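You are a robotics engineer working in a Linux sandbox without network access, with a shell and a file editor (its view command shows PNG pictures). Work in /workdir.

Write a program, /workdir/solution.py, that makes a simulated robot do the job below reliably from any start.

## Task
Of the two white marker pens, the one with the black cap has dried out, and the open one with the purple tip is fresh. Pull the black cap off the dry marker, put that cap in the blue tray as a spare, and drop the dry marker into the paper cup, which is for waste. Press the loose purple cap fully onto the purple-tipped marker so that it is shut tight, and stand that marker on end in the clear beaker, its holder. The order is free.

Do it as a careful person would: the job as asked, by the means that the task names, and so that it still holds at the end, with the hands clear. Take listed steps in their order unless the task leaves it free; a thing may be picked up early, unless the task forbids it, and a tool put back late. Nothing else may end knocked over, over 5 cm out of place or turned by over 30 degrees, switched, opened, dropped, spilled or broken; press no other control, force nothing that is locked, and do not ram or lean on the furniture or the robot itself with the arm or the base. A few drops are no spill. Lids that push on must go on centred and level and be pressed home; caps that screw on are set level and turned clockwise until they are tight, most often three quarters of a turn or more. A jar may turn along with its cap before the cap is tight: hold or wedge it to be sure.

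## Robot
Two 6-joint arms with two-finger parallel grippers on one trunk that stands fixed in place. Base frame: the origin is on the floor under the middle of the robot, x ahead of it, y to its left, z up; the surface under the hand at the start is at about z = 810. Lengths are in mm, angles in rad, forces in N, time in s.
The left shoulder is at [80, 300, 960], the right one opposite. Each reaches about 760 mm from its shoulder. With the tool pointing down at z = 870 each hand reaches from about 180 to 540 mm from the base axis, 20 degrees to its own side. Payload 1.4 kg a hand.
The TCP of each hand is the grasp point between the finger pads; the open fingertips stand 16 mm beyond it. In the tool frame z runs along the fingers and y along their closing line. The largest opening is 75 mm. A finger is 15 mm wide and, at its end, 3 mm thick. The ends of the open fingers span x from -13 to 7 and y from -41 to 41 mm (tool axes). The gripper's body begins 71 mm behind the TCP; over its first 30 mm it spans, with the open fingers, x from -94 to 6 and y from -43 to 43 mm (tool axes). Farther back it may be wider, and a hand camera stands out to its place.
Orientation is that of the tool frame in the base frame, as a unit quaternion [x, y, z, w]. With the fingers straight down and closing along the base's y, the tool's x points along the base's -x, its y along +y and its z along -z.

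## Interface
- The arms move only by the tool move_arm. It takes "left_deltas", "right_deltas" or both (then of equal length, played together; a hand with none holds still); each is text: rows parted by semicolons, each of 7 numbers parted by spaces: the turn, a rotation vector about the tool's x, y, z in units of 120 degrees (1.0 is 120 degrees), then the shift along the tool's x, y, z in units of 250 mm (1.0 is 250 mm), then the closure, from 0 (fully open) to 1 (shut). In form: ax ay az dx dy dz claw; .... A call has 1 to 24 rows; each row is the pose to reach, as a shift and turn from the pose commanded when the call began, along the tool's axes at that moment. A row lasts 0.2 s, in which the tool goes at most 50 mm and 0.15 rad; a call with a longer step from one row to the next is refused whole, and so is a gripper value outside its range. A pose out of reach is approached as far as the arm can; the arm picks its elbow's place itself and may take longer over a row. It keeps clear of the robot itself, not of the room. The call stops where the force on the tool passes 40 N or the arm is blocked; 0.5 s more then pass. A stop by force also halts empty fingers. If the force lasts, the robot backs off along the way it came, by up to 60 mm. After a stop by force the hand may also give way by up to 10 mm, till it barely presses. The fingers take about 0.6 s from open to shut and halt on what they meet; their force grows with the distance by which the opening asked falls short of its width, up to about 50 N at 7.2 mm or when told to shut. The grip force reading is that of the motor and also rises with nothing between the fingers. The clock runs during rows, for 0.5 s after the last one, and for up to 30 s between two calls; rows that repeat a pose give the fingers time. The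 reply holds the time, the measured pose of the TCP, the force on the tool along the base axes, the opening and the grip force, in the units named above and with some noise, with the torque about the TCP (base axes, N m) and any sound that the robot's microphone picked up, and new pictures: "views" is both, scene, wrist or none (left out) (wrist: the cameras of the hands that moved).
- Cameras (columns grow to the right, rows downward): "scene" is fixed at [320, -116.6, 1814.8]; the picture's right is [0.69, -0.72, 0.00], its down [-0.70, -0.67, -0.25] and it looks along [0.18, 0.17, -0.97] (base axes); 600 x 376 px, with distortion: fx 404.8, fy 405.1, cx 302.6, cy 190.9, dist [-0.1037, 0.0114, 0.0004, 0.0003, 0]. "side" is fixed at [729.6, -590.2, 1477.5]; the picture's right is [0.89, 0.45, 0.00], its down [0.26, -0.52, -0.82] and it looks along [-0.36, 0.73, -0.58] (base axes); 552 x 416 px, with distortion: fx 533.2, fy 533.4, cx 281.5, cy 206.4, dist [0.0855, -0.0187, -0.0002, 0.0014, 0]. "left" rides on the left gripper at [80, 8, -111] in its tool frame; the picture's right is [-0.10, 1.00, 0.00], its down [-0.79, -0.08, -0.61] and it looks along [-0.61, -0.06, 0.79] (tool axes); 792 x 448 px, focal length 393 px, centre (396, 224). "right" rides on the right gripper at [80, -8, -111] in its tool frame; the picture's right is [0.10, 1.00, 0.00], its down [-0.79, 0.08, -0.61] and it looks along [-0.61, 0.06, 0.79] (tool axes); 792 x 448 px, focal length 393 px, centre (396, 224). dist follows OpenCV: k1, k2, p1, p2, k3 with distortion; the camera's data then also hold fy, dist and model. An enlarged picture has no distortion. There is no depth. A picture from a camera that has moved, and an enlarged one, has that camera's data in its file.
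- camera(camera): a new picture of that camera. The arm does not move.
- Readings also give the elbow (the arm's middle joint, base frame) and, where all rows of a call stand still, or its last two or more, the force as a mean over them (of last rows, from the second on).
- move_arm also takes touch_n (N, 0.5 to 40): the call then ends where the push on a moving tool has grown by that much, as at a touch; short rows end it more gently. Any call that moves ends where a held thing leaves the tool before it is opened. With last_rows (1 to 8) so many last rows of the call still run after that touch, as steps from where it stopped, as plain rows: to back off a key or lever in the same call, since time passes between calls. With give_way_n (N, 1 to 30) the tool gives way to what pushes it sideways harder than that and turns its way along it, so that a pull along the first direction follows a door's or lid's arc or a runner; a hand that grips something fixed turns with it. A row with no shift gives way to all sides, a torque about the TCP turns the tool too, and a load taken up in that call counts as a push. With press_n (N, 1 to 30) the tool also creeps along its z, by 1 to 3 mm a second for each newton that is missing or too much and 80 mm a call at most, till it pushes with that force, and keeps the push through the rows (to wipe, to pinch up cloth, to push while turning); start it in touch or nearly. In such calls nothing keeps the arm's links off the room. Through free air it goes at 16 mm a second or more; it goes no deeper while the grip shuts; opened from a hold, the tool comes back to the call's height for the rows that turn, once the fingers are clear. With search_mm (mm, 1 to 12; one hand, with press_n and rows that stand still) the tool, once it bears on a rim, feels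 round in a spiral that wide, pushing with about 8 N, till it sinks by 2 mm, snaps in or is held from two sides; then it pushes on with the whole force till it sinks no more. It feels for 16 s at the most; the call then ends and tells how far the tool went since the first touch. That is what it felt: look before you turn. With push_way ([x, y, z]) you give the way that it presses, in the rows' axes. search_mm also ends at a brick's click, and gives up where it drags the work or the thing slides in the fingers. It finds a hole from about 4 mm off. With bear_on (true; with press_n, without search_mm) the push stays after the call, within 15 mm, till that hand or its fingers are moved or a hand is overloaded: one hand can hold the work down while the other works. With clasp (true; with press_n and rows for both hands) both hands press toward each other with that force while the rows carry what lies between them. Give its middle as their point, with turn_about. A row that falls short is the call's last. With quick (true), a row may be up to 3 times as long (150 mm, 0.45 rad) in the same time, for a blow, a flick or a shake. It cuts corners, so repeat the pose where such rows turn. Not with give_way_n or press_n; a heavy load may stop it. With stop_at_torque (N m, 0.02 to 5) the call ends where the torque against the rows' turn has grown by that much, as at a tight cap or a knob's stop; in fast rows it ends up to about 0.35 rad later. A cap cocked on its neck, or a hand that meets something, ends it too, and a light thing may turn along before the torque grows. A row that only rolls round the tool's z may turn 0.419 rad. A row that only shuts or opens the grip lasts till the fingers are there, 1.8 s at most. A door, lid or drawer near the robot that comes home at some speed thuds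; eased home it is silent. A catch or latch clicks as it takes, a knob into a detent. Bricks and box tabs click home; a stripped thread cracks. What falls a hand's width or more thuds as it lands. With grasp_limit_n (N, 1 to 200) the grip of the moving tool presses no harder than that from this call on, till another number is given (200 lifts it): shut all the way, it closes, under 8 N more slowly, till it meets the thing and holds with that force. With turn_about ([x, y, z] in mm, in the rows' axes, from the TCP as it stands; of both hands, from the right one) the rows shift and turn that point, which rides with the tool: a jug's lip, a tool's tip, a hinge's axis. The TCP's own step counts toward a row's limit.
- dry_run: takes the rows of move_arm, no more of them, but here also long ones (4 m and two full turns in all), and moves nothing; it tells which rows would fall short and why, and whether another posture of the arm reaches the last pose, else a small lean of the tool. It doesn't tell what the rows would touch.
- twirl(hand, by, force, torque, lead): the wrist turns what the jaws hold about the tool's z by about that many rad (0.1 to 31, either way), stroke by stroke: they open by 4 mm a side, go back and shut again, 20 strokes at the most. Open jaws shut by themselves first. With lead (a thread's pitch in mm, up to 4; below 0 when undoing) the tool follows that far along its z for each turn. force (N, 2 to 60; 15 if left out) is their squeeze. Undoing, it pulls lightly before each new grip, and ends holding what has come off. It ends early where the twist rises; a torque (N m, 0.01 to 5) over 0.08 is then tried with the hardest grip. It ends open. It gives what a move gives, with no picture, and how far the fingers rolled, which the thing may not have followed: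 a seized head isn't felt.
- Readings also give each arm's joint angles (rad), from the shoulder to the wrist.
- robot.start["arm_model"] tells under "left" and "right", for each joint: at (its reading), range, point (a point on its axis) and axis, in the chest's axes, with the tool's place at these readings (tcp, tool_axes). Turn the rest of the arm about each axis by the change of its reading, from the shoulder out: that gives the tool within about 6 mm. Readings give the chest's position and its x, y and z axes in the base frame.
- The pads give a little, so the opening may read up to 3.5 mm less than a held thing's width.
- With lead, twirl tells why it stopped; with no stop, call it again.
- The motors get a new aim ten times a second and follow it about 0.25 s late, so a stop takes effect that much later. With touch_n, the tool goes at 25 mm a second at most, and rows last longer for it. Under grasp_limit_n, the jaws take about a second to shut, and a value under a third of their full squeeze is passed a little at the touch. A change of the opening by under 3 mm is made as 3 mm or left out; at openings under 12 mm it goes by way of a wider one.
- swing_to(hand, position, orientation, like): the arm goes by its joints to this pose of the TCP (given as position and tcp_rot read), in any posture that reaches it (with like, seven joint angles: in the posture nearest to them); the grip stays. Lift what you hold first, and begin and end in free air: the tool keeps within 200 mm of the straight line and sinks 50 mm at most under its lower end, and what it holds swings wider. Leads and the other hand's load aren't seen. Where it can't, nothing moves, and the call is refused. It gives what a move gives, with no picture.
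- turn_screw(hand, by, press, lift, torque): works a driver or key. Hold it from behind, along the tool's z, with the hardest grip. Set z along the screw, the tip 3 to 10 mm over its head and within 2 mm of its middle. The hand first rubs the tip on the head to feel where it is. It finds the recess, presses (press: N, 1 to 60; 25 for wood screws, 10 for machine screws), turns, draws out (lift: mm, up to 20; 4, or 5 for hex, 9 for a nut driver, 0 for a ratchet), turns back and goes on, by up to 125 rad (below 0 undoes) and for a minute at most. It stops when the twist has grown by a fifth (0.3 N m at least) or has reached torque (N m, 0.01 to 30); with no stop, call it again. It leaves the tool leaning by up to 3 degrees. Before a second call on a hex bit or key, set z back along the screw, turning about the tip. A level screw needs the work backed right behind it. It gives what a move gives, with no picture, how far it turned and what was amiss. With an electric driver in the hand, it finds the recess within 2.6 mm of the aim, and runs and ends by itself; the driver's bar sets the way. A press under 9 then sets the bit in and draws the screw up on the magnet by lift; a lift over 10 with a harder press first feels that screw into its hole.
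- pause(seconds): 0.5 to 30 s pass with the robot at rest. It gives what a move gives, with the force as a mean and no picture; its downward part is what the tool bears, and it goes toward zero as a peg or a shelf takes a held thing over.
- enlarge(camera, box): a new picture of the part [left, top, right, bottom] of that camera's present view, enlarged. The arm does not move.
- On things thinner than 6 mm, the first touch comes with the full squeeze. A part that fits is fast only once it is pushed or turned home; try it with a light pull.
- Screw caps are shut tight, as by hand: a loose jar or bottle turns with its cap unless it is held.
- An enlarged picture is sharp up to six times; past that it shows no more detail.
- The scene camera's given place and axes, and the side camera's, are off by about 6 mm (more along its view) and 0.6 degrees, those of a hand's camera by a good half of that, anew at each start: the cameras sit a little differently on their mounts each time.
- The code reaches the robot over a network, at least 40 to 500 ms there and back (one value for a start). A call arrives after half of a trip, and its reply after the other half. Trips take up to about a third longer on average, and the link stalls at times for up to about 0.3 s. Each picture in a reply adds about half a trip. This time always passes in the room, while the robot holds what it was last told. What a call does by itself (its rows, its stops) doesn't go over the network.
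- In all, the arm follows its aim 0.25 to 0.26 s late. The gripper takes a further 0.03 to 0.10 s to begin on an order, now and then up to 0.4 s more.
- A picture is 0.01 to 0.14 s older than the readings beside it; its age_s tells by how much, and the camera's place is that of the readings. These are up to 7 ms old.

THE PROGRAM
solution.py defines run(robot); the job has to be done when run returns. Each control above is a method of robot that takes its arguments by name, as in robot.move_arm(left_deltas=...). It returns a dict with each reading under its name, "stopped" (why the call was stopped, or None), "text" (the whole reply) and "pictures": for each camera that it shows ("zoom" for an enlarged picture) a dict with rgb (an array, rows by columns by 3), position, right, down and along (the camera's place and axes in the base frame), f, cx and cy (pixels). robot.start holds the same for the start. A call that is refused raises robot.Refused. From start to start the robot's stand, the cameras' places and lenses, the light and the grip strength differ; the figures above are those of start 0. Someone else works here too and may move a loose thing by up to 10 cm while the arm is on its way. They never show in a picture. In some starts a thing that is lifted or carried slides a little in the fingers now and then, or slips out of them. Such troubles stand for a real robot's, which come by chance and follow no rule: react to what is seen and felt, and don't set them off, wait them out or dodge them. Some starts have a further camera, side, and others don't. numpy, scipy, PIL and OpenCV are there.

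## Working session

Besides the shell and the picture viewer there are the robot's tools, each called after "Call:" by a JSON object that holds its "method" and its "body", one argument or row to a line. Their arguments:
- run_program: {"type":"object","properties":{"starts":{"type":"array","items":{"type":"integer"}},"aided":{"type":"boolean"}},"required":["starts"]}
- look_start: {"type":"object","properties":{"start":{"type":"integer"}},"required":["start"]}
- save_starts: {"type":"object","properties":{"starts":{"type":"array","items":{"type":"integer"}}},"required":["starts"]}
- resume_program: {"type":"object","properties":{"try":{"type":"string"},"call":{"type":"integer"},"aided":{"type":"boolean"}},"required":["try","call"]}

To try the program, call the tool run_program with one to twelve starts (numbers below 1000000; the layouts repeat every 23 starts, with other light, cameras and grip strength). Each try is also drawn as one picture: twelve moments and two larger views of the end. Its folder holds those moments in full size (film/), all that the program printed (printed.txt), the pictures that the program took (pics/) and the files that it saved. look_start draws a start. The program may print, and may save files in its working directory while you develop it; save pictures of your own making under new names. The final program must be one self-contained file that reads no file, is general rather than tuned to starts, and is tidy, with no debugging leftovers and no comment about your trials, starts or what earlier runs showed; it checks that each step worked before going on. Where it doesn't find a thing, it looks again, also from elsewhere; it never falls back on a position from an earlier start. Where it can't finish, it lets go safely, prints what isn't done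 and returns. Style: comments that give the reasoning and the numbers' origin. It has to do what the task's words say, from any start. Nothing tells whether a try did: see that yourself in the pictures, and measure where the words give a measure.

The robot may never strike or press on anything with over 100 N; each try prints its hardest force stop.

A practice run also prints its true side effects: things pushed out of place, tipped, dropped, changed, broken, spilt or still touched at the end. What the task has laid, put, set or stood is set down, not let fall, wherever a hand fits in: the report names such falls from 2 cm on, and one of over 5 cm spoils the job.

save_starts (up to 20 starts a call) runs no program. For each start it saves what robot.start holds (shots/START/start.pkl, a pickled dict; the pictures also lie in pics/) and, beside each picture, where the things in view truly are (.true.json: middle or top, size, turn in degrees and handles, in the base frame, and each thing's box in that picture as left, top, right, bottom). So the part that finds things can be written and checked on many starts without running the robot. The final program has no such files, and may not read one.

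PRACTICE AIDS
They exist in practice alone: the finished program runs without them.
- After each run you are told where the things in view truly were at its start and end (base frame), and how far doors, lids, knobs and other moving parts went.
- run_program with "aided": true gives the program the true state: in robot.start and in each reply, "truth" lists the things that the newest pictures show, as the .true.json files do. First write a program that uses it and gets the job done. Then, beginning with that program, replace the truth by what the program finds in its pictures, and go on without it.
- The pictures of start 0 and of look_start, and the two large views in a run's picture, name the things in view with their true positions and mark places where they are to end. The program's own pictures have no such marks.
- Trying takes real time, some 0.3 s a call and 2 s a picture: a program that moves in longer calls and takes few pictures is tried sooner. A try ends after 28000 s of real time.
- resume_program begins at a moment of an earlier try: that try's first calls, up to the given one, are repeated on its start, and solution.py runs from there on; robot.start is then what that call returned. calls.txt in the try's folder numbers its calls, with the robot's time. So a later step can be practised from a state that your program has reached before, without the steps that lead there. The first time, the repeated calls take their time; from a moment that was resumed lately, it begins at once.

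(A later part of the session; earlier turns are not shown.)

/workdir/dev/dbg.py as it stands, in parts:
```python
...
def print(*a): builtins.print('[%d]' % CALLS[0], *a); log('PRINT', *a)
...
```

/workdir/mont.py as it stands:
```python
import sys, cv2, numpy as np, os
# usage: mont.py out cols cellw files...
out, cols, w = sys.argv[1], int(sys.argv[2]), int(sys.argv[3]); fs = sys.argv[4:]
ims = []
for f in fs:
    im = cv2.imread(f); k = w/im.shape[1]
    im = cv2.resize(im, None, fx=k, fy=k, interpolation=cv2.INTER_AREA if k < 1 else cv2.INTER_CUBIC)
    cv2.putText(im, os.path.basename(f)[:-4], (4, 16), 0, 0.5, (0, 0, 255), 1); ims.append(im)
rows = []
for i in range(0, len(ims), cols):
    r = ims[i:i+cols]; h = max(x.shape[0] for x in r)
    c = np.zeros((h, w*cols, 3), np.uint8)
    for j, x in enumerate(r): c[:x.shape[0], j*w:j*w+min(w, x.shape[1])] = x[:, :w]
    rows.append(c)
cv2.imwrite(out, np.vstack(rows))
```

View /workdir/runs/044_start3/film.png

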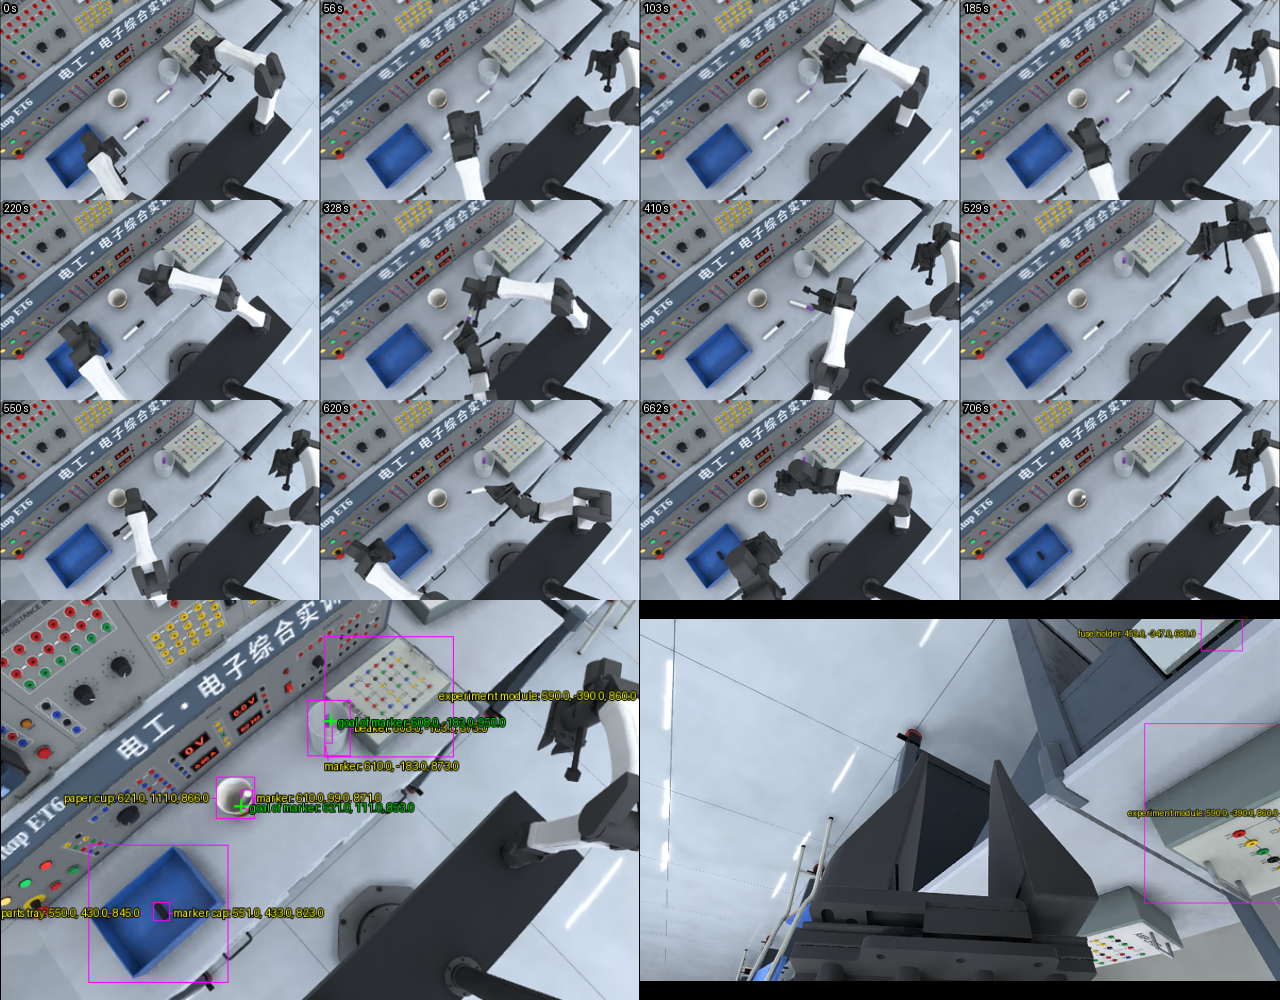

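```bash
cd /workdir && awk '{printf "%s:%s:%s ", $1,$2,substr($4,1,3)}' runs/044_start3/calls.txt | fold -w 220 | head -20; python mont.py v/m.png 2 700 runs/044_start3/pics/194_scene.png runs/044_start3/pics/201_scene.png runs/044_start3/film/05_328s.png runs/044_start3/film/06_410s.png
```

```text
1:1.8:mov 2:6.7:mov 3:8.3:mov 4:13.0:mov 5:13.3:cam 6:14.0:enl 7:14.4:enl 8:15.1:enl 9:15.6:enl 10:21.4:enl 11:22.0:enl 12:22.6:enl 13:30.6:mov 14:33.0:mov 15:33.4:cam 16:42.7:mov 17:47.8:mov 18:48.1:cam 19:55.5:mov 20:6
1.2:mov 21:62.8:mov 22:63.1:cam 23:69.9:mov 24:70.2:cam 25:77.2:mov 26:79.6:mov 27:80.0:cam 28:87.1:mov 29:93.0:mov 30:94.4:mov 31:103.3:mov 32:105.1:mov 33:105.4:cam 34:115.8:mov 35:117.2:mov 36:117.6:cam 37:125.8:mov 3
8:131.5:mov 39:134.9:mov 40:135.2:cam 41:142.8:mov 42:148.4:mov 43:149.6:mov 44:150.0:cam 45:156.4:mov 46:156.8:cam 47:164.5:mov 48:169.5:mov 49:169.8:cam 50:170.4:enl 51:170.9:enl 52:171.6:enl 53:172.1:enl 54:177.2:enl 
55:177.8:enl 56:178.6:enl 57:185.3:mov 58:187.9:mov 59:188.2:cam 60:188.8:enl 61:190.8:mov 62:192.1:mov 63:193.3:mov 64:193.7:cam 65:194.3:enl 66:194.8:enl 67:196.3:mov 68:196.6:enl 69:198.2:mov 70:199.9:mov 71:201.5:mov
 72:201.8:cam 73:202.4:enl 74:208.2:mov 75:213.8:mov 76:216.3:mov 77:216.6:cam 78:217.2:enl 79:219.2:mov 80:219.6:cam 81:220.1:enl 82:220.7:enl 83:221.2:enl 84:223.2:mov 85:224.4:mov 86:224.8:enl 87:226.7:mov 88:227.9:mo
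v 89:229.1:mov 90:230.4:mov 91:231.6:mov 92:232.8:mov 93:234.1:mov 94:235.7:mov 95:237.6:mov 96:237.9:cam 97:238.4:enl 98:238.9:enl 99:245.7:mov 100:251.4:mov 101:253.8:mov 102:255.1:mov 103:260.8:mov 104:264.7:mov 105:2
65.0:enl 106:267.2:mov 107:268.5:mov 108:269.7:mov 109:270.0:enl 110:270.8:enl 111:272.1:mov 112:273.3:mov 113:274.5:mov 114:275.8:mov 115:277.0:mov 116:278.2:mov 117:279.4:mov 118:279.8:enl 119:280.4:enl 120:281.9:mov 1
21:282.9:mov 122:284.2:mov 123:285.4:mov 124:286.6:mov 125:287.9:mov 126:289.1:mov 127:289.4:enl 128:290.0:enl 129:291.3:mov 130:292.5:mov 131:293.8:mov 132:295.0:mov 133:296.2:mov 134:297.5:mov 135:298.7:mov 136:299.9:m
ov 137:301.4:mov 138:302.8:mov 139:304.2:mov 140:305.7:mov 141:306.9:mov 142:308.1:mov 143:309.6:mov 144:311.2:mov 145:312.8:mov 146:314.4:mov 147:316.1:mov 148:317.7:mov 149:319.4:mov 150:321.4:mov 151:322.7:mov 152:323
.7:mov 153:326.4:mov 154:327.8:mov 155:329.9:mov 156:331.9:mov 157:333.5:mov 158:333.9:cam 159:334.5:enl 160:335.1:enl 161:335.7:enl 162:343.2:mov 163:344.1:cam 164:344.9:enl 165:345.6:enl 166:351.9:mov 167:357.6:mov 168
:361.0:mov 169:362.2:mov 170:363.5:mov 171:364.7:mov 172:365.9:mov 173:367.2:mov 174:368.4:mov 175:369.8:mov 176:371.2:mov 177:372.4:mov 178:373.6:mov 179:374.9:mov 180:376.1:mov 181:377.3:mov 182:378.5:mov 183:379.8:mov
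 184:381.0:mov 185:382.6:mov 186:384.4:mov 187:390.4:mov 188:393.0:mov 189:393.3:cam 190:393.9:enl 191:394.5:enl 192:395.0:enl 193:395.6:enl 194:404.3:mov 195:408.9:mov 196:410.1:mov 197:410.4:cam 198:411.0:enl 199:411.6
:enl 200:414.0:mov 201:415.2:mov 202:416.4:mov 203:416.7:cam 204:417.3:enl 205:417.9:enl 206:418.4:enl 207:420.6:mov 208:421.9:mov 209:423.1:mov 210:424.1:swi 211:425.2:swi 212:426.4:mov 213:432.1:mov 214:437.7:mov 215:4
38.1:cam 216:438.6:enl 217:439.2:enl 218:439.7:enl 219:444.7:enl 220:454.0:mov 221:457.0:mov 222:457.3:cam 223:457.9:enl 224:458.5:enl 225:460.6:mov 226:461.8:mov 227:462.1:cam 228:462.7:enl 229:463.3:enl 230:463.8:enl 2
31:465.8:mov 232:467.0:mov 233:467.3:enl 234:469.4:mov 235:470.6:mov 236:471.9:mov 237:473.1:mov 238:474.3:mov 239:475.5:mov 240:477.2:mov 241:479.0:mov 242:479.3:cam 243:479.9:enl 244:480.5:enl 245:481.0:enl 246:487.0:m
ov 247:493.1:mov 248:496.8:mov 249:497.1:enl 250:500.8:mov 251:501.1:cam 252:501.7:enl 253:505.1:mov 254:506.4:mov 255:508.8:mov 256:511.2:mov 257:513.3:mov 258:514.5:mov 259:515.7:mov 260:517.0:mov 261:518.4:mov 262:520
.0:mov 263:525.7:mov 264:528.5:mov 265:533.0:mov 266:533.3:cam 267:533.9:enl 268:534.5:enl 269:535.0:enl 270:535.5:enl 271:541.6:mov 272:543.9:mov 273:544.2:cam 274:544.8:enl 275:547.0:mov 276:548.2:mov 277:549.5:mov 278
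:549.8:cam 279:550.4:enl 280:551.0:enl 281:551.4:enl 282:553.3:mov 283:554.5:mov 284:555.7:mov 285:556.1:enl 286:558.0:mov 287:559.2:mov 288:560.4:mov 289:561.7:mov 290:562.9:mov 291:564.1:mov 292:565.8:mov 293:567.6:mov
 294:568.0:cam 295:568.6:enl 296:569.3:enl 297:577.1:mov 298:582.7:mov 299:585.0:mov 300:590.7:mov 301:595.2:mov 302:596.4:mov 303:596.7:enl 304:598.2:mov 305:599.5:mov 306:599.8:enl 307:601.3:mov 308:603.2:mov 309:604.6
:mov 310:606.0:mov 311:607.5:mov 312:609.0:mov 313:609.3:cam 314:610.0:enl 315:616.0:mov 316:619.7:mov 317:620.0:cam 318:620.5:cam 319:622.7:mov 320:623.9:mov 321:625.1:mov 322:626.4:mov 323:627.7:mov 324:628.9:mov 325:6
```

View /workdir/v/m.png

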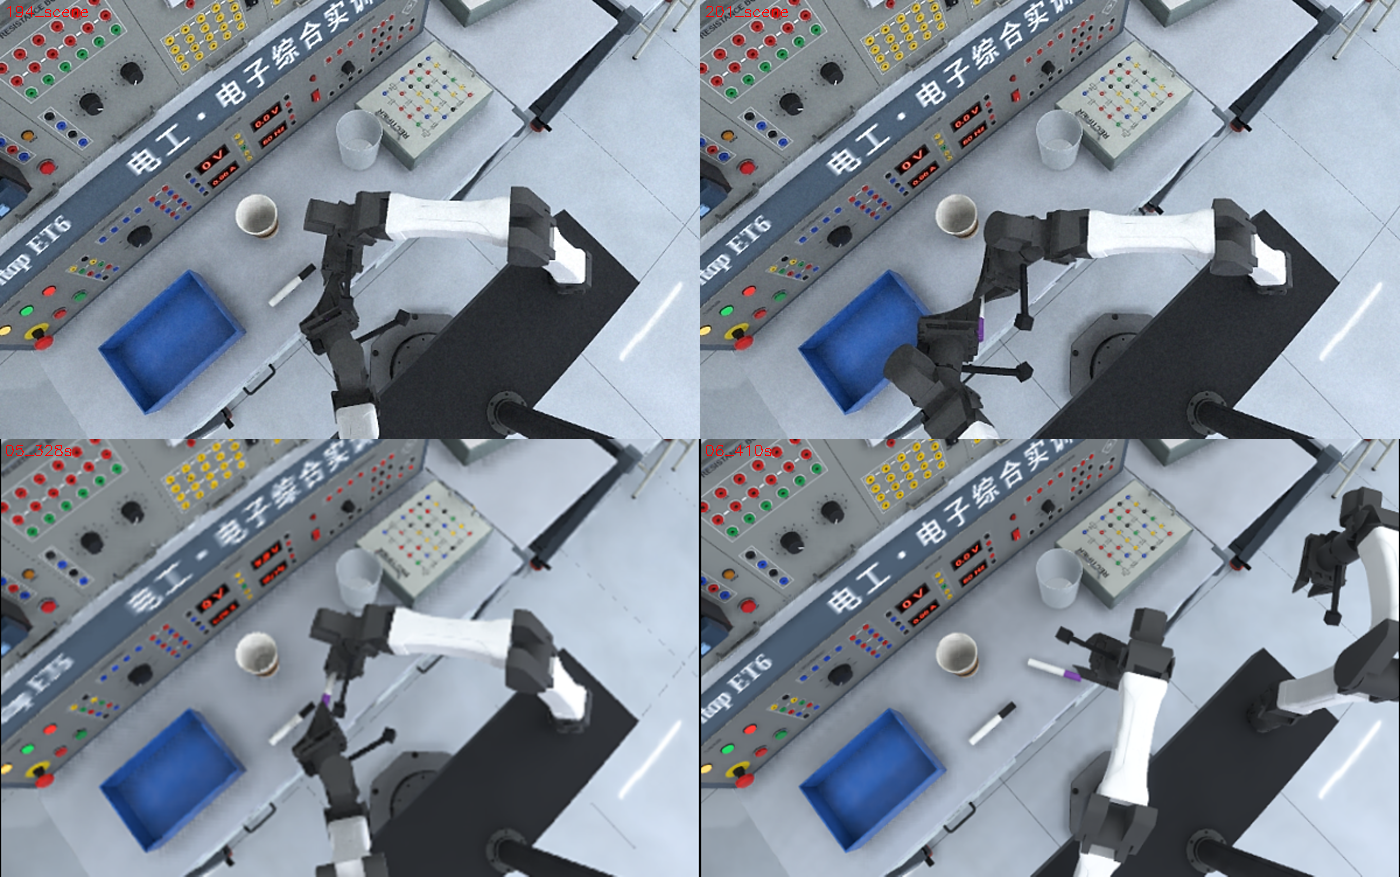

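```bash
cd /workdir && cat src/h_couple.py && cat > solution.py <<'EOF'
import numpy as np
def show(tag, r):
    print(tag, r['stopped'], [np.round(r[k], 1).tolist() for k in ('left_position', 'right_position', 'left_contact_force', 'right_contact_force')])
def run(robot):
    s = robot.start
    print(s['text'])
    for h in ('left', 'right'):
        try:
            r = robot.swing_to(hand=h, position=list(s[h + '_position']), orientation=list(s[h + '_tcp_rot']), like=s[h + '_joint angles'])
            show('swing', r)
        except robot.Refused as e:
            print('refused', h, e)
    z = '0 0 0 0 0 0 1;0 0 0 0 0 0 1'
    print(robot.dry_run(left_deltas=z, right_deltas=z)['text'])
    r = robot.move_arm(left_deltas=z, right_deltas=z)
    print(r['text'])
EOF
```

```text
# ---------------------------------------------------------------- a marker in one hand, its cap in the other

FORCE = 30.0                      # push fits take up to about 25 N; a call stops at 40 N
FLEX = 0.7                        # mm per N by which the two arms together give way without their readings showing it


def plan_meeting(body, pen_arm, pen, cap_arm, cap, middle, sense):
    """Poses, by arm, that hold marker and cap on one line, to push (sense 1) or to pull (-1); None if there are none.

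    Wanted are room in the joints even under load, room for the hands to spring back, a free sight
    from above, and a camera on the cap's hand that sees the joint from a second direction.
    """
    above = body.overhead['position']
    lying = [thing.balls()[0] for thing in body.world.things.values() if isinstance(thing, Item)]
    found = []

    def options(arm, held, line, outward, watch):
        e1, e2, _ = frame(line.axis, UP).T
        for roll in np.arange(18) * np.pi / 9 + body.random.uniform(0, np.pi / 9):
            T = hand_for(held.rod, line, math.cos(roll) * e1 + math.sin(roll) * e2)
            q = arm.chain.joints(T)
            if arm.chain.slack(q) < 0.15:
                continue
            strained = arm.strained(q, line.point, -sense * FORCE * outward)
            away = arm.chain.joints(shifted(T, 55 * outward))
            slack = min(map(arm.chain.slack, (q, strained, away)))
            if slack > 0.08:
                balls = arm.balls(T, 2 * RADIUS)
                swept = [body.solid(arm, arm.chain.tool_at(k), held) for k in [q, away] + [strained] * (sense < 0)]
                room = body.world.clearance(joined(*swept))
                if room > 22:
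                    yield T, balls, min(slack, 0.3) / 0.3, min(room, 45) / 45, hidden_by(watch, above, balls, 10).mean()

    for _ in range(150):
        point = middle + body.random.uniform([-15, -80, 60], [80, 80, 190])
        axis = rot(body.random.uniform([-0.35, 0, -0.7], [0.35, 0, 0.7])) @ [0, -pen_arm.side, 0]
        line = Rod(point, axis)
        watch = line.at(np.array([-45, -30, -15, 0, 8]))
        if not in_picture(body.overhead, watch, 25).all():
            continue
        # Another marker in the background would add false edges.
        backdrop = any(hidden_by(centres, above, (watch, np.full(len(watch), 20.0)), 0).any() for centres in lying)
        pens = list(options(pen_arm, pen, line, -axis, watch))
        for one, other in itertools.product(pens, options(cap_arm, cap, line, axis, watch) if pens else []):
            # Low and far from the desk's front edge is best, in case something slips out.
            score = min(one[2], other[2]) + min(one[3], other[3]) - abs(axis[2]) / 2 + (point[0] - point[2]) / 200
            if sense > 0:
                sights = [np.cross(axis, eye - point) for eye in (above, cap_arm.eye(other[0])['position'])]
                score += 2 * min(math.sin(angle_between(*sights)), 0.9) - 4 * (one[4] + other[4]) - backdrop
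            found.append((score, one[:2], other[:2]))
    for _, (pen_pose, pen_balls), (cap_pose, cap_balls) in sorted(found, key=lambda f: -f[0])[:400]:
        if separation(pen_balls, cap_balls) > 20:
            return {pen_arm: pen_pose, cap_arm: cap_pose}
    return None


class Coupling:
    """Two hands that hold a marker and its cap on one line."""

    def __init__(self, body, pen_arm, cap_arm):
        self.body, self.pen, self.cap = body, pen_arm, cap_arm
        self.errors = {}                          # by camera: where it shows the cap, less where that is thought to be
        self.mark_rest()

    def mark_rest(self):
        """Note the poses, and the commands' lead over them, while the hands bear no load."""
        self.line, self.rest, self.closing = self.cap.carried().rod, self.cap.pose.copy(), self.pen.pose[:3, 1].copy()
        self.lead = {arm: arm.angles(arm.command) - arm.angles(arm.pose) for arm in (self.pen, self.cap)}

    def misfit(self):
        """The gap from shoulder to mouth, and how far the neck's end is off the cap's axis."""
        pen, cap = self.pen.carried().rod, self.cap.carried().rod
        aside = pen.at(NECK) - cap.point
        return (cap.point - pen.point) @ cap.axis, aside - (aside @ cap.axis) * cap.axis

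    def gap(self):
        return self.misfit()[0]

    def measure(self):
        """Find from two cameras how the marker lies relative to the cap.

        Each camera sees both from the same wrong place, so its own error drops out of the difference.
        """
        pen, cap = self.pen.carried().rod, self.cap.carried().rod
        colour, gap = self.cap.held.colour, self.gap()
        barrel, neck, nib = marker_shape(colour, False)
        front = [barrel._replace(start=-40, free=()), neck] + [nib] * bool(gap > NIB + 3)
        # If the cap was taken lying down, the marker only enters the hand camera's picture when it is near.
        in_sight = gap < NIB + 15 or in_picture(self.cap.eye(), pen.at(-8))
        prior = pen.at(NECK) - cap.point
        rows, shifts, normals, turns, leans = [], [], [], [], []
        for camera in (self.cap.name, 'scene') if in_sight else ('scene',):
            known, own = camera in self.errors, camera == self.cap.name
            error = self.errors.get(camera, np.zeros(3))
            centres, radii = self.pen.balls(self.pen.pose) if own else self.body.blockers()
            view = self.body.close_up(camera, (pen.at(-35) + cap.at(CAP)) / 2 + error, gap + (110 if known else 135))
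            doubt = Doubt(10 if known else 24, None, 4 if own else 1, 0.02, 0.11)
            # The pads hold the cap square to the closing line, which is the turn that the hand's camera would see.
            in_hand = Doubt(4 if known else 14, None, 3, 0.03, 0)
            seen_cap = fit_rod(view, cap_shape(colour), cap.shifted(error), in_hand if own else doubt, (centres + error, radii))
            error = seen_cap.rod.point - cap.point
            seen_pen = fit_rod(view, front, pen.shifted(error), doubt._replace(yaw=0.11 if known else 0.22), (centres + error, radii))
            if min(seen_cap.quality, seen_pen.quality) < 0.35:
                self.errors = {}
                raise Setback(f'the {camera} camera does not show marker and cap clearly')
            self.errors[camera] = error
            sight = unit(seen_cap.rod.point - view.eye)
            normal = unit(np.cross(sight, cap.axis))
            for direction in (normal, 0.5 * np.cross(normal, sight)):       # ends are seen less exactly than sides
                rows.append(direction)
                shifts.append(direction @ (seen_pen.rod.at(NECK) - seen_cap.rod.point - prior))
            normals.append(normal)
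            turns.append(normal @ (seen_pen.rod.axis - seen_cap.rod.axis - pen.axis + cap.axis))
            leans.append(normal @ (seen_cap.rod.axis - cap.axis))
        offset = prior + np.linalg.lstsq(rows, shifts, rcond=None)[0]
        turn, lean = np.linalg.lstsq(normals, np.transpose([turns, leans]), rcond=0.2)[0].T
        in_hand = self.errors[self.cap.name] if in_sight else np.zeros(3)
        self.errors = {camera: error - in_hand for camera, error in self.errors.items()}
        cap, axis = Rod(cap.point + in_hand, unit(cap.axis + lean)), unit(pen.axis + lean + turn)
        self.cap.believe(cap)
        self.pen.believe(Rod(cap.point + offset - NECK * axis, axis))

    def pen_pose(self, gap, aside=0.0, tilt=0.0):
        """The pose of the marker's hand that leaves a gap, the neck's end off to one side and the axis tilted."""
        axis = unit(self.line.axis + tilt)
        return hand_for(self.pen.held.rod, Rod(self.line.at(NECK - gap) + aside - NECK * axis, axis), self.closing)

    def drive(self, gap, push, aside=0.0, tilt=0.0, sideways=0.0):
        """Aim at such a pose while the marker presses on the cap with push along the line, plus sideways.

        The joints are springs. Aiming them past their places by torque over stiffness makes equal
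        and opposite forces without bending the hands out of line. Returns the gap as read.
        """
        force = push * self.line.axis + sideways
        self.body.glide({arm: arm.chain.tool_at(arm.strained(arm.angles(T), self.line.point, sign * force) + self.lead[arm])
                         for arm, T, sign in ((self.pen, self.pen_pose(gap, aside, tilt), 1), (self.cap, self.rest, -1))},
                        step=12.0, rest=1)
        self.body.check_grips()
        return self.gap()

    def approach(self, gap, aside, tilt, tolerance=0.9):
        """Move the marker to such a pose while it touches nothing."""
        self.mark_rest()
        self.body.reach({self.pen: self.pen_pose(gap, aside, tilt)}, step=8.0, tolerance=tolerance)
        self.body.check_grips()

    def line_up(self, gap, aside, tilt):
        """Approach and measure in turn; tells whether the pose was reached, at least roughly."""
        for _ in range(3):
            self.approach(gap, aside, tilt)
            self.measure()
            miss = np.linalg.norm(self.misfit()[1] - aside)
            if miss < 2.0 or gap < NIB and miss > RADIUS - 2:         # the latter: the tip is beside the cap
                break
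        return miss < 4.5

    def slide_in(self, leading, aside, tilt):
        """Dip the neck's leading edge into the mouth, slide it to the wall, straighten up and push lightly."""
        self.approach(NECK + 2, aside, tilt)
        self.mark_rest()
        self.drive(NECK - 0.5, 0, aside, tilt)
        self.drive(NECK - 1.5, 2, aside, tilt)
        for slide in (1.5, 3.0):
            gap = self.drive(NECK - 3, 2.5, 0.0, tilt, slide * leading)
        for share in (0.6, 0.3, 0.0):
            gap = self.drive(max(gap - 1, 7), 3, 0.0, share * tilt, 3 * share * leading)
        return self.drive(max(gap - 1, 0), 4) < 5

    def enter(self, turn):
        """Try to get the neck into the cap, from one side; tells whether it went in.

        The fit is far closer than the arms can aim. So the neck comes in tilted by 8 degrees, which lets
        its leading edge dip into the mouth; slid sideways, that edge meets the wall where the two are centred.
        """
        e1, e2, _ = frame(self.line.axis, UP).T
        leading = math.cos(turn) * e1 + math.sin(turn) * e2
        aside, tilt = -1.8 * leading, -0.14 * leading
        tip_centred = (NECK - NIB) * tilt         # the felt tip has to pass the mouth first
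        if self.line_up(NIB + 8, tip_centred, tilt):
            self.approach(NIB - 2, tip_centred, tilt, tolerance=3)
            if self.line_up(NECK + 5, aside, tilt) and self.slide_in(leading, aside, tilt):
                return True
        self.withdraw(NIB + 8)
        self.measure()
        return False

    def withdraw(self, gap):
        """Draw the tip out of the cap in short steps, along the line."""
        for between_gap in np.linspace(max(self.gap(), NECK), gap, 3):
            self.drive(between_gap, 0)

    def part(self):
        """Get the two clear of each other, however far the neck is in; tells whether they are."""
        if self.gap() < NECK - 4:
            return self.pull()
        self.withdraw(max(self.gap(), NIB + 25))
        return True

    def press(self, most=FORCE + 4):
        """Press ever harder, till one step past the snap of the cap going home; returns the force reached."""
        self.body.heard, gap, reached = '', min(self.gap(), 3), 0
        with contextlib.suppress(Halted):         # friction adds to the force reading, which may then end the call
            for push in (8, 13, 18, 22, 25, 28, 31, 34):
                snapped = 'snap' in self.body.heard
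                if push <= most:
                    gap, reached = self.drive(gap - 0.5 * FLEX * (push - reached), push), push
                if snapped:
                    break
            self.drive(gap + 0.5 * FLEX * reached, reached / 2)
        self.drive(0, 0)
        return reached

    def holds(self):
        """Whether the two stay together under 3 N of pull: less than the weakest fit takes, but a loose cap slides off."""
        before = self.gap()
        for _ in range(2):
            gap = self.drive(self.gap(), -3)
        together = gap - before < 3 * FLEX + 7
        self.drive(before if together else gap, 0)
        return together

    def pull(self):
        """Pull ever harder until the two part, since the hands then spring back by as much as they were loaded."""
        start = gap = self.gap()
        with contextlib.suppress(Halted):
            for pull in np.arange(3, FORCE + 5, 2.0):
                gap = self.drive(min(gap, start + FLEX * pull), -pull)
                if gap - start > FLEX * pull + NECK:
                    break
        if self.gap() - start < FLEX * pull + NECK:
            self.drive(start + FLEX * pull / 2, -pull / 2)
            self.drive(start, 0)
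            return False
        if self.gap() < NIB + 25:
            self.withdraw(NIB + 25)
        return True
```

Call:
{"method": "resume_program", "body": {
  "try": "044_start3",
  "call": 150,
  "aided": true
}}

```text
start 3: the program ran to its end; ended at 322 s after 4 calls; force stops 0; side effects: board marker is still touched; board marker/cap is still touched; picture: runs/045_start3/film.png
truly, at the start (base frame, mm): marker middle [470.0, 161.0, 819.0], turned 0.0 degrees; paper cup middle [620.0, 110.0, 866.0], turned 0.0 degrees; marker middle [500.0, -89.0, 819.0], turned 0.0 degrees; beaker middle [560.0, -170.0, 875.0], turned 0.0 degrees; parts tray middle [550.0, 430.0, 845.0], turned 90.0 degrees; experiment module middle [590.0, -390.0, 860.0], turned 0.0 degrees; marker cap middle [470.0, 108.0, 819.0], turned 0.0 degrees; marker cap middle [460.0, 70.0, 831.0], turned 0.0 degrees; first desk right drawer middle [542.0, -230.0, 691.0], slid to 0.0 (shut 0.0, open 320.0); first desk left drawer middle [542.0, 370.0, 691.0], slid to 0.0 (shut 0.0, open 320.0); first power console direct voltage knob middle [751.0, -280.0, 930.0], turned to 0.0 degrees (shut 0.0, open 240.0); first power console voltage knob middle [751.0, 330.0, 925.0], turned to -0.0 degrees (shut 0.0, open 228.0); first power console direct current switch middle [755.0, -180.0, 910.0], turned to -7.0 degrees (shut -7.0, open 7.0); first power console start button middle [755.0, 522.0, 890.0], slid to -0.0 (shut 0.0, open 3.0)
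truly, at the end (base frame, mm): marker middle [470.0, 161.0, 819.0], turned 0.0 degrees; paper cup middle [620.0, 110.0, 866.0], turned 0.0 degrees; marker middle [467.0, 33.0, 897.0], turned 112.0 degrees; beaker middle [608.0, -183.0, 875.0], turned 1.0 degrees; marker cap middle [438.0, 76.0, 906.0], turned 38.0 degrees; marker cap middle [470.0, 108.0, 819.0], turned 0.0 degrees; first desk right drawer middle [542.0, -230.0, 691.0], slid to 0.0 (shut 0.0, open 320.0); first power console direct current switch middle [755.0, -180.0, 910.0], turned to -7.0 degrees (shut -7.0, open 7.0); parts tray middle [550.0, 430.0, 845.0], turned 90.0 degrees; first desk left drawer middle [542.0, 370.0, 691.0], slid to 0.0 (shut 0.0, open 320.0); first power console voltage knob middle [751.0, 330.0, 925.0], turned to -0.0 degrees (shut 0.0, open 228.0); first power console direct voltage knob middle [751.0, -280.0, 930.0], turned to 0.0 degrees (shut 0.0, open 240.0); experiment module middle [590.0, -390.0, 860.0], turned 0.0 degrees
truly, parts that move: first desk right drawer slides from 0 (shut) to 320 (open) mm: 0 at the start, 0 to 0 on the way, 0 at the end; first desk left drawer slides from 0 (shut) to 320 (open) mm: 0 at the start, 0 to 0 on the way, 0 at the end; first power console direct voltage knob turns from 0 (shut) to 240 (open) degrees: 0 at the start, 0 to 0 on the way, 0 at the end; first power console voltage knob turns from 0 (shut) to 228 (open) degrees: -0 at the start, -0 to -0 on the way, -0 at the end; first power console direct current switch turns from -7 (shut) to 7 (open) degrees: -7 at the start, -7 to -7 on the way, -7 at the end; first power console start button slides from 0 (shut) to 3 (open) mm: -0 at the start, -0 to -0 on the way, -0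 at the end; first contactor module stop button slides from 0 (shut) to 3 (open) mm: -0 at the start, -0 to -0 on the way, -0 at the end; first reverse contactor plunger slides from 0 (shut) to 5 (open) mm: -0 at the start, -0 to -0 on the way, -0 at the end
clock: 320.1
left_position: [428.7, 78.0, 909.3]
left_tcp_rot: [-0.554, 0.611, -0.475, 0.307]
left_contact_force: [-6.9, 8.5, 3.4]
left_wrist_torque: [-0.11, -0.07, -0.23]
left_finger_gap: 17.1
left_gripper_force: 53.3
left_joint angles: [0.55, 0.248, 0.0, 2.667, -0.962, 1.84, 1.841]
left_elbow: [132.0, 256.0, 1216.1]
right_position: [466.4, 33.4, 910.8]
right_tcp_rot: [0.49, 0.855, 0.161, 0.054]
right_contact_force: [6.1, -13.5, -2.4]
right_wrist_torque: [0.13, -0.18, 0.26]
right_finger_gap: 16.4
right_gripper_force: 52.7
right_joint angles: [0.59, 0.703, 0.0, 1.215, 0.887, 1.525, 1.637]
right_elbow: [218.8, -194.0, 1160.9]
left joints allow a turn about the tool's z of: [0.0, -0.175]
right joints allow a turn about the tool's z of: [0.349, 0.0]
chest position: [-0.1, -0.0, 960.1]
chest axes: [[1.0, 0.0, 0.0], [0.0, 1.0, 0.0], [0.0, 0.0, 1.0]]
refused left it found no way there; nothing moved
refused right it found no way there; nothing moved
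every row is in reach
clock: 322.3
left_position: [428.7, 78.0, 909.3]
left_tcp_rot: [-0.554, 0.611, -0.475, 0.307]
left_contact_force: [-7.2, 9.3, 2.0]
left_mean force: [-7.07, 8.68, 2.42]
left_wrist_torque: [-0.07, 0.04, -0.23]
left_finger_gap: 17.1
left_gripper_force: 53.8
left_joint angles: [0.55, 0.248, 0.0, 2.667, -0.962, 1.84, 1.841]
left_elbow: [132.0, 256.0, 1216.1]
right_position: [466.4, 33.4, 910.8]
right_tcp_rot: [0.49, 0.855, 0.161, 0.054]
right_contact_force: [6.4, -13.4, -2.8]
right_mean force: [6.41, -13.32, -2.73]
right_wrist_torque: [0.11, -0.14, 0.23]
right_finger_gap: 16.4
right_gripper_force: 53.0
right_joint angles: [0.59, 0.703, 0.0, 1.215, 0.887, 1.525, 1.637]
right_elbow: [218.8, -194.0, 1160.9]
left joints allow a turn about the tool's z of: [0.0, -0.175]
right joints allow a turn about the tool's z of: [0.349, 0.0]
chest position: [-0.1, -0.0, 960.1]
chest axes: [[1.0, 0.0, 0.0], [0.0, 1.0, 0.0], [0.0, 0.0, 1.0]]
```

Call:
{"method": "resume_program", "body": {
  "try": "044_start3",
  "call": 148,
  "aided": true
}}

```text
start 3: the program ran to its end; ended at 320 s after 4 calls; force stops 0; side effects: board marker is still touched; board marker/cap is still touched; picture: runs/046_start3/film.png
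truly, at the start (base frame, mm): marker middle [470.0, 161.0, 819.0], turned 0.0 degrees; paper cup middle [620.0, 110.0, 866.0], turned 0.0 degrees; marker middle [500.0, -89.0, 819.0], turned 0.0 degrees; beaker middle [560.0, -170.0, 875.0], turned 0.0 degrees; parts tray middle [550.0, 430.0, 845.0], turned 90.0 degrees; experiment module middle [590.0, -390.0, 860.0], turned 0.0 degrees; marker cap middle [470.0, 108.0, 819.0], turned 0.0 degrees; marker cap middle [460.0, 70.0, 831.0], turned 0.0 degrees; first desk right drawer middle [542.0, -230.0, 691.0], slid to 0.0 (shut 0.0, open 320.0); first desk left drawer middle [542.0, 370.0, 691.0], slid to 0.0 (shut 0.0, open 320.0); first power console direct voltage knob middle [751.0, -280.0, 930.0], turned to 0.0 degrees (shut 0.0, open 240.0); first power console voltage knob middle [751.0, 330.0, 925.0], turned to -0.0 degrees (shut 0.0, open 228.0); first power console direct current switch middle [755.0, -180.0, 910.0], turned to -7.0 degrees (shut -7.0, open 7.0); first power console start button middle [755.0, 522.0, 890.0], slid to -0.0 (shut 0.0, open 3.0)
truly, at the end (base frame, mm): marker middle [470.0, 161.0, 819.0], turned 0.0 degrees; paper cup middle [620.0, 110.0, 866.0], turned 0.0 degrees; marker middle [469.0, 31.0, 899.0], turned 110.0 degrees; beaker middle [608.0, -183.0, 875.0], turned 1.0 degrees; marker cap middle [440.0, 74.0, 909.0], turned 38.0 degrees; marker cap middle [470.0, 108.0, 819.0], turned 0.0 degrees; first desk right drawer middle [542.0, -230.0, 691.0], slid to 0.0 (shut 0.0, open 320.0); first power console direct current switch middle [755.0, -180.0, 910.0], turned to -7.0 degrees (shut -7.0, open 7.0); parts tray middle [550.0, 430.0, 845.0], turned 90.0 degrees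; first desk left drawer middle [542.0, 370.0, 691.0], slid to 0.0 (shut 0.0, open 320.0); first power console voltage knob middle [751.0, 330.0, 925.0], turned to -0.0 degrees (shut 0.0, open 228.0); first power console direct voltage knob middle [751.0, -280.0, 930.0], turned to 0.0 degrees (shut 0.0, open 240.0); experiment module middle [590.0, -390.0, 860.0], turned 0.0 degrees
truly, parts that move: first desk right drawer slides from 0 (shut) to 320 (open) mm: 0 at the start, 0 to 0 on the way, 0 at the end; first desk left drawer slides from 0 (shut) to 320 (open) mm: 0 at the start, 0 to 0 on the way, 0 at the end; first power console direct voltage knob turns from 0 (shut) to 240 (open) degrees: 0 at the start, 0 to 0 on the way, 0 at the end; first power console voltage knob turns from 0 (shut) to 228 (open) degrees: -0 at the start, -0 to -0 on the way, -0 at the end; first power console direct current switch turns from -7 (shut) to 7 (open) degrees: -7 at the start, -7 to -7 on the way, -7 at the end; first power console start button slides from 0 (shut) to 3 (open) mm: -0 at the start, -0 to -0 on the way, -0 at the end; first contactor module stop button slides from 0 (shut) to 3 (open) mm: -0 at the start, -0 to -0 on the way, -0 at the end; first reverse contactor plunger slides from 0 (shut) to 5 (open) mm: -0 at the start, -0 to -0 on the way, -0 at the end
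clock: 317.7
left_position: [431.0, 75.6, 912.7]
left_tcp_rot: [-0.551, 0.61, -0.478, 0.308]
left_contact_force: [-6.1, 10.0, 0.9]
left_wrist_torque: [0.03, 0.0, 0.01]
left_finger_gap: 17.1
left_gripper_force: 53.3
left_joint angles: [0.552, 0.248, 0.0, 2.656, -0.96, 1.841, 1.838]
left_elbow: [132.0, 255.0, 1216.1]
right_position: [468.7, 33.0, 914.4]
right_tcp_rot: [0.487, 0.855, 0.168, 0.052]
right_contact_force: [11.9, -12.6, -2.2]
right_wrist_torque: [0.0, -0.22, 0.08]
right_finger_gap: 16.4
right_gripper_force: 52.7
right_joint angles: [0.581, 0.7, 0.0, 1.213, 0.88, 1.511, 1.628]
right_elbow: [218.8, -196.0, 1161.9]
right hand out of reach, approached as far as the arm can: row 4 (row 4: the arm would meet the other arm; short by 10.0 mm and 0.035 rad)
left joints allow a turn about the tool's z of: [0.0, -0.175]
right joints allow a turn about the tool's z of: [0.349, 0.0]
chest position: [-0.1, -0.0, 960.1]
chest axes: [[1.0, 0.0, 0.0], [0.0, 1.0, 0.0], [0.0, 0.0, 1.0]]
refused left it found no way there; nothing moved
refused right it found no way there; nothing moved
every row is in reach
clock: 319.9
left_position: [431.0, 75.6, 912.7]
left_tcp_rot: [-0.551, 0.61, -0.478, 0.308]
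left_contact_force: [-6.5, 10.9, -0.6]
left_mean force: [-6.4, 10.3, -0.19]
left_wrist_torque: [0.0, 0.03, -0.01]
left_finger_gap: 17.1
left_gripper_force: 53.8
left_joint angles: [0.552, 0.25, 0.0, 2.656, -0.96, 1.841, 1.838]
left_elbow: [132.0, 255.0, 1216.1]
right_position: [468.6, 33.1, 914.3]
right_tcp_rot: [0.488, 0.855, 0.168, 0.051]
right_contact_force: [11.4, -12.8, -2.8]
right_mean force: [11.56, -12.67, -2.64]
right_wrist_torque: [0.01, -0.22, 0.07]
right_finger_gap: 16.4
right_gripper_force: 52.8
right_joint angles: [0.581, 0.7, 0.0, 1.213, 0.88, 1.511, 1.628]
right_elbow: [218.8, -196.0, 1161.9]
left joints allow a turn about the tool's z of: [0.0, -0.175]
right joints allow a turn about the tool's z of: [0.349, 0.0]
chest position: [-0.1, -0.0, 960.1]
chest axes: [[1.0, 0.0, 0.0], [0.0, 1.0, 0.0], [0.0, 0.0, 1.0]]
```

```bash
cd /workdir && grep -h "out of reach" runs/*/trace.txt runs/*/printed.txt 2>/dev/null | cut -c1-330 | sed 's/^\[[^]]*\] *//' | sort | uniq -c | sort -rn | head -30; grep -l "out of reach" runs/*/trace.txt | tr '\n' ' '; echo; grep -h "TEXT st" runs/*/trace.txt | sed 's/^\[[^]]*\] *//; s/\[.*//; s/[0-9.]\+/N/g' | sort | uniq -c | sort -rn | cut -c1-300
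```

```text
      1 travel left T[465.8 141.2 975.2] z[0.97 0.23 0.02] x[-0.23  0.97  0.1 ] !! a move ended early: out of reach
      1 right hand out of reach, approached as far as the arm can: row 4 (row 4: the arm would meet the other arm; short by 10.0 mm and 0.035 rad)
      1 pull  !! a move ended early: a pose was out of reach
      1 left hand out of reach, approached as far as the arm can: row 3 (row 3: joint 4 at its end (1 is at the shoulder); short by 19.0 mm and 0.0 rad)
      1 drive 147.88 0 !! a move ended early: a pose was out of reach
      1 drive 143.13 0 !! a move ended early: a pose was out of reach
      1 drive -9.39 11.00 !! a move ended early: out of reach
      1 drive -18.52 13 !! a move ended early: out of reach
      1 clock: 296.6 | left_position: [180.1, 509.0, 977.0] | left_tcp_rot: [-0.499, 0.862, 0.046, 0.074] | left_contact_force: [1.2, 0.2, 0.4] | left_wrist_torque: [-0.01, 0.01, -0.01] | left_finger_gap: 31.6 | left_gripper_force: 0.1 | left_joint angles: [-1.045, -0.112, 0.0, 1.927, 1.152, 1.576, 0.002] | left_elbow: [55.1, 292.0,
      1 Setback: a move ended early: out of reach
      1 Setback: a move ended early: a pose was out of reach
      1 PRINT clock: 296.6 | left_position: [180.1, 509.0, 977.0] | left_tcp_rot: [-0.499, 0.862, 0.046, 0.074] | left_contact_force: [1.2, 0.2, 0.4] | left_wrist_torque: [-0.01, 0.01, -0.01] | left_finger_gap: 31.6 | left_gripper_force: 0.1 | left_joint angles: [-1.045, -0.112, 0.0, 1.927, 1.152, 1.576, 0.002] | left_elbow: [5
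      1 PRINT Setback: a move ended early: out of reach
      1 PRINT Setback: a move ended early: a pose was out of reach
      1 /untangle !! a move ended early: a pose was out of reach
      1 /uncap !! a move ended early: a pose was out of reach
      1 /bring_together !! a move ended early: out of reach
      1   ! right None ['right hand out of reach, approached as far as the arm can: row 1 (row 1: joint 4 at its end (1 is at the shoulder); short by 2.0 mm and 0.105 rad)']
      1   ! right None ['right hand out of reach, approached as far as the arm can: row 1 (row 1: joint 4 at its end (1 is at the shoulder); short by 2.0 mm and 0.052 rad)']
runs/016_start0/trace.txt runs/017_start2/trace.txt runs/025_start3/trace.txt runs/044_start3/trace.txt 
      6 TEXT stopped in row N (left hand): the held thing left the tool; the commanded pose is now the measured one 
      1 TEXT stopped in row N (right hand): the force on the tool passed its limit at N N (the readings are from after the stop); the commanded pose is now the measured one 
      1 TEXT stopped in row N (left hand): the force on the tool passed its limit at N N (the readings are from after the stop); the commanded pose is now the measured one 
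      1 TEXT stopped in row N (left hand): the arm was blocked (hand on the other arm); the commanded pose is now the measured one 
```

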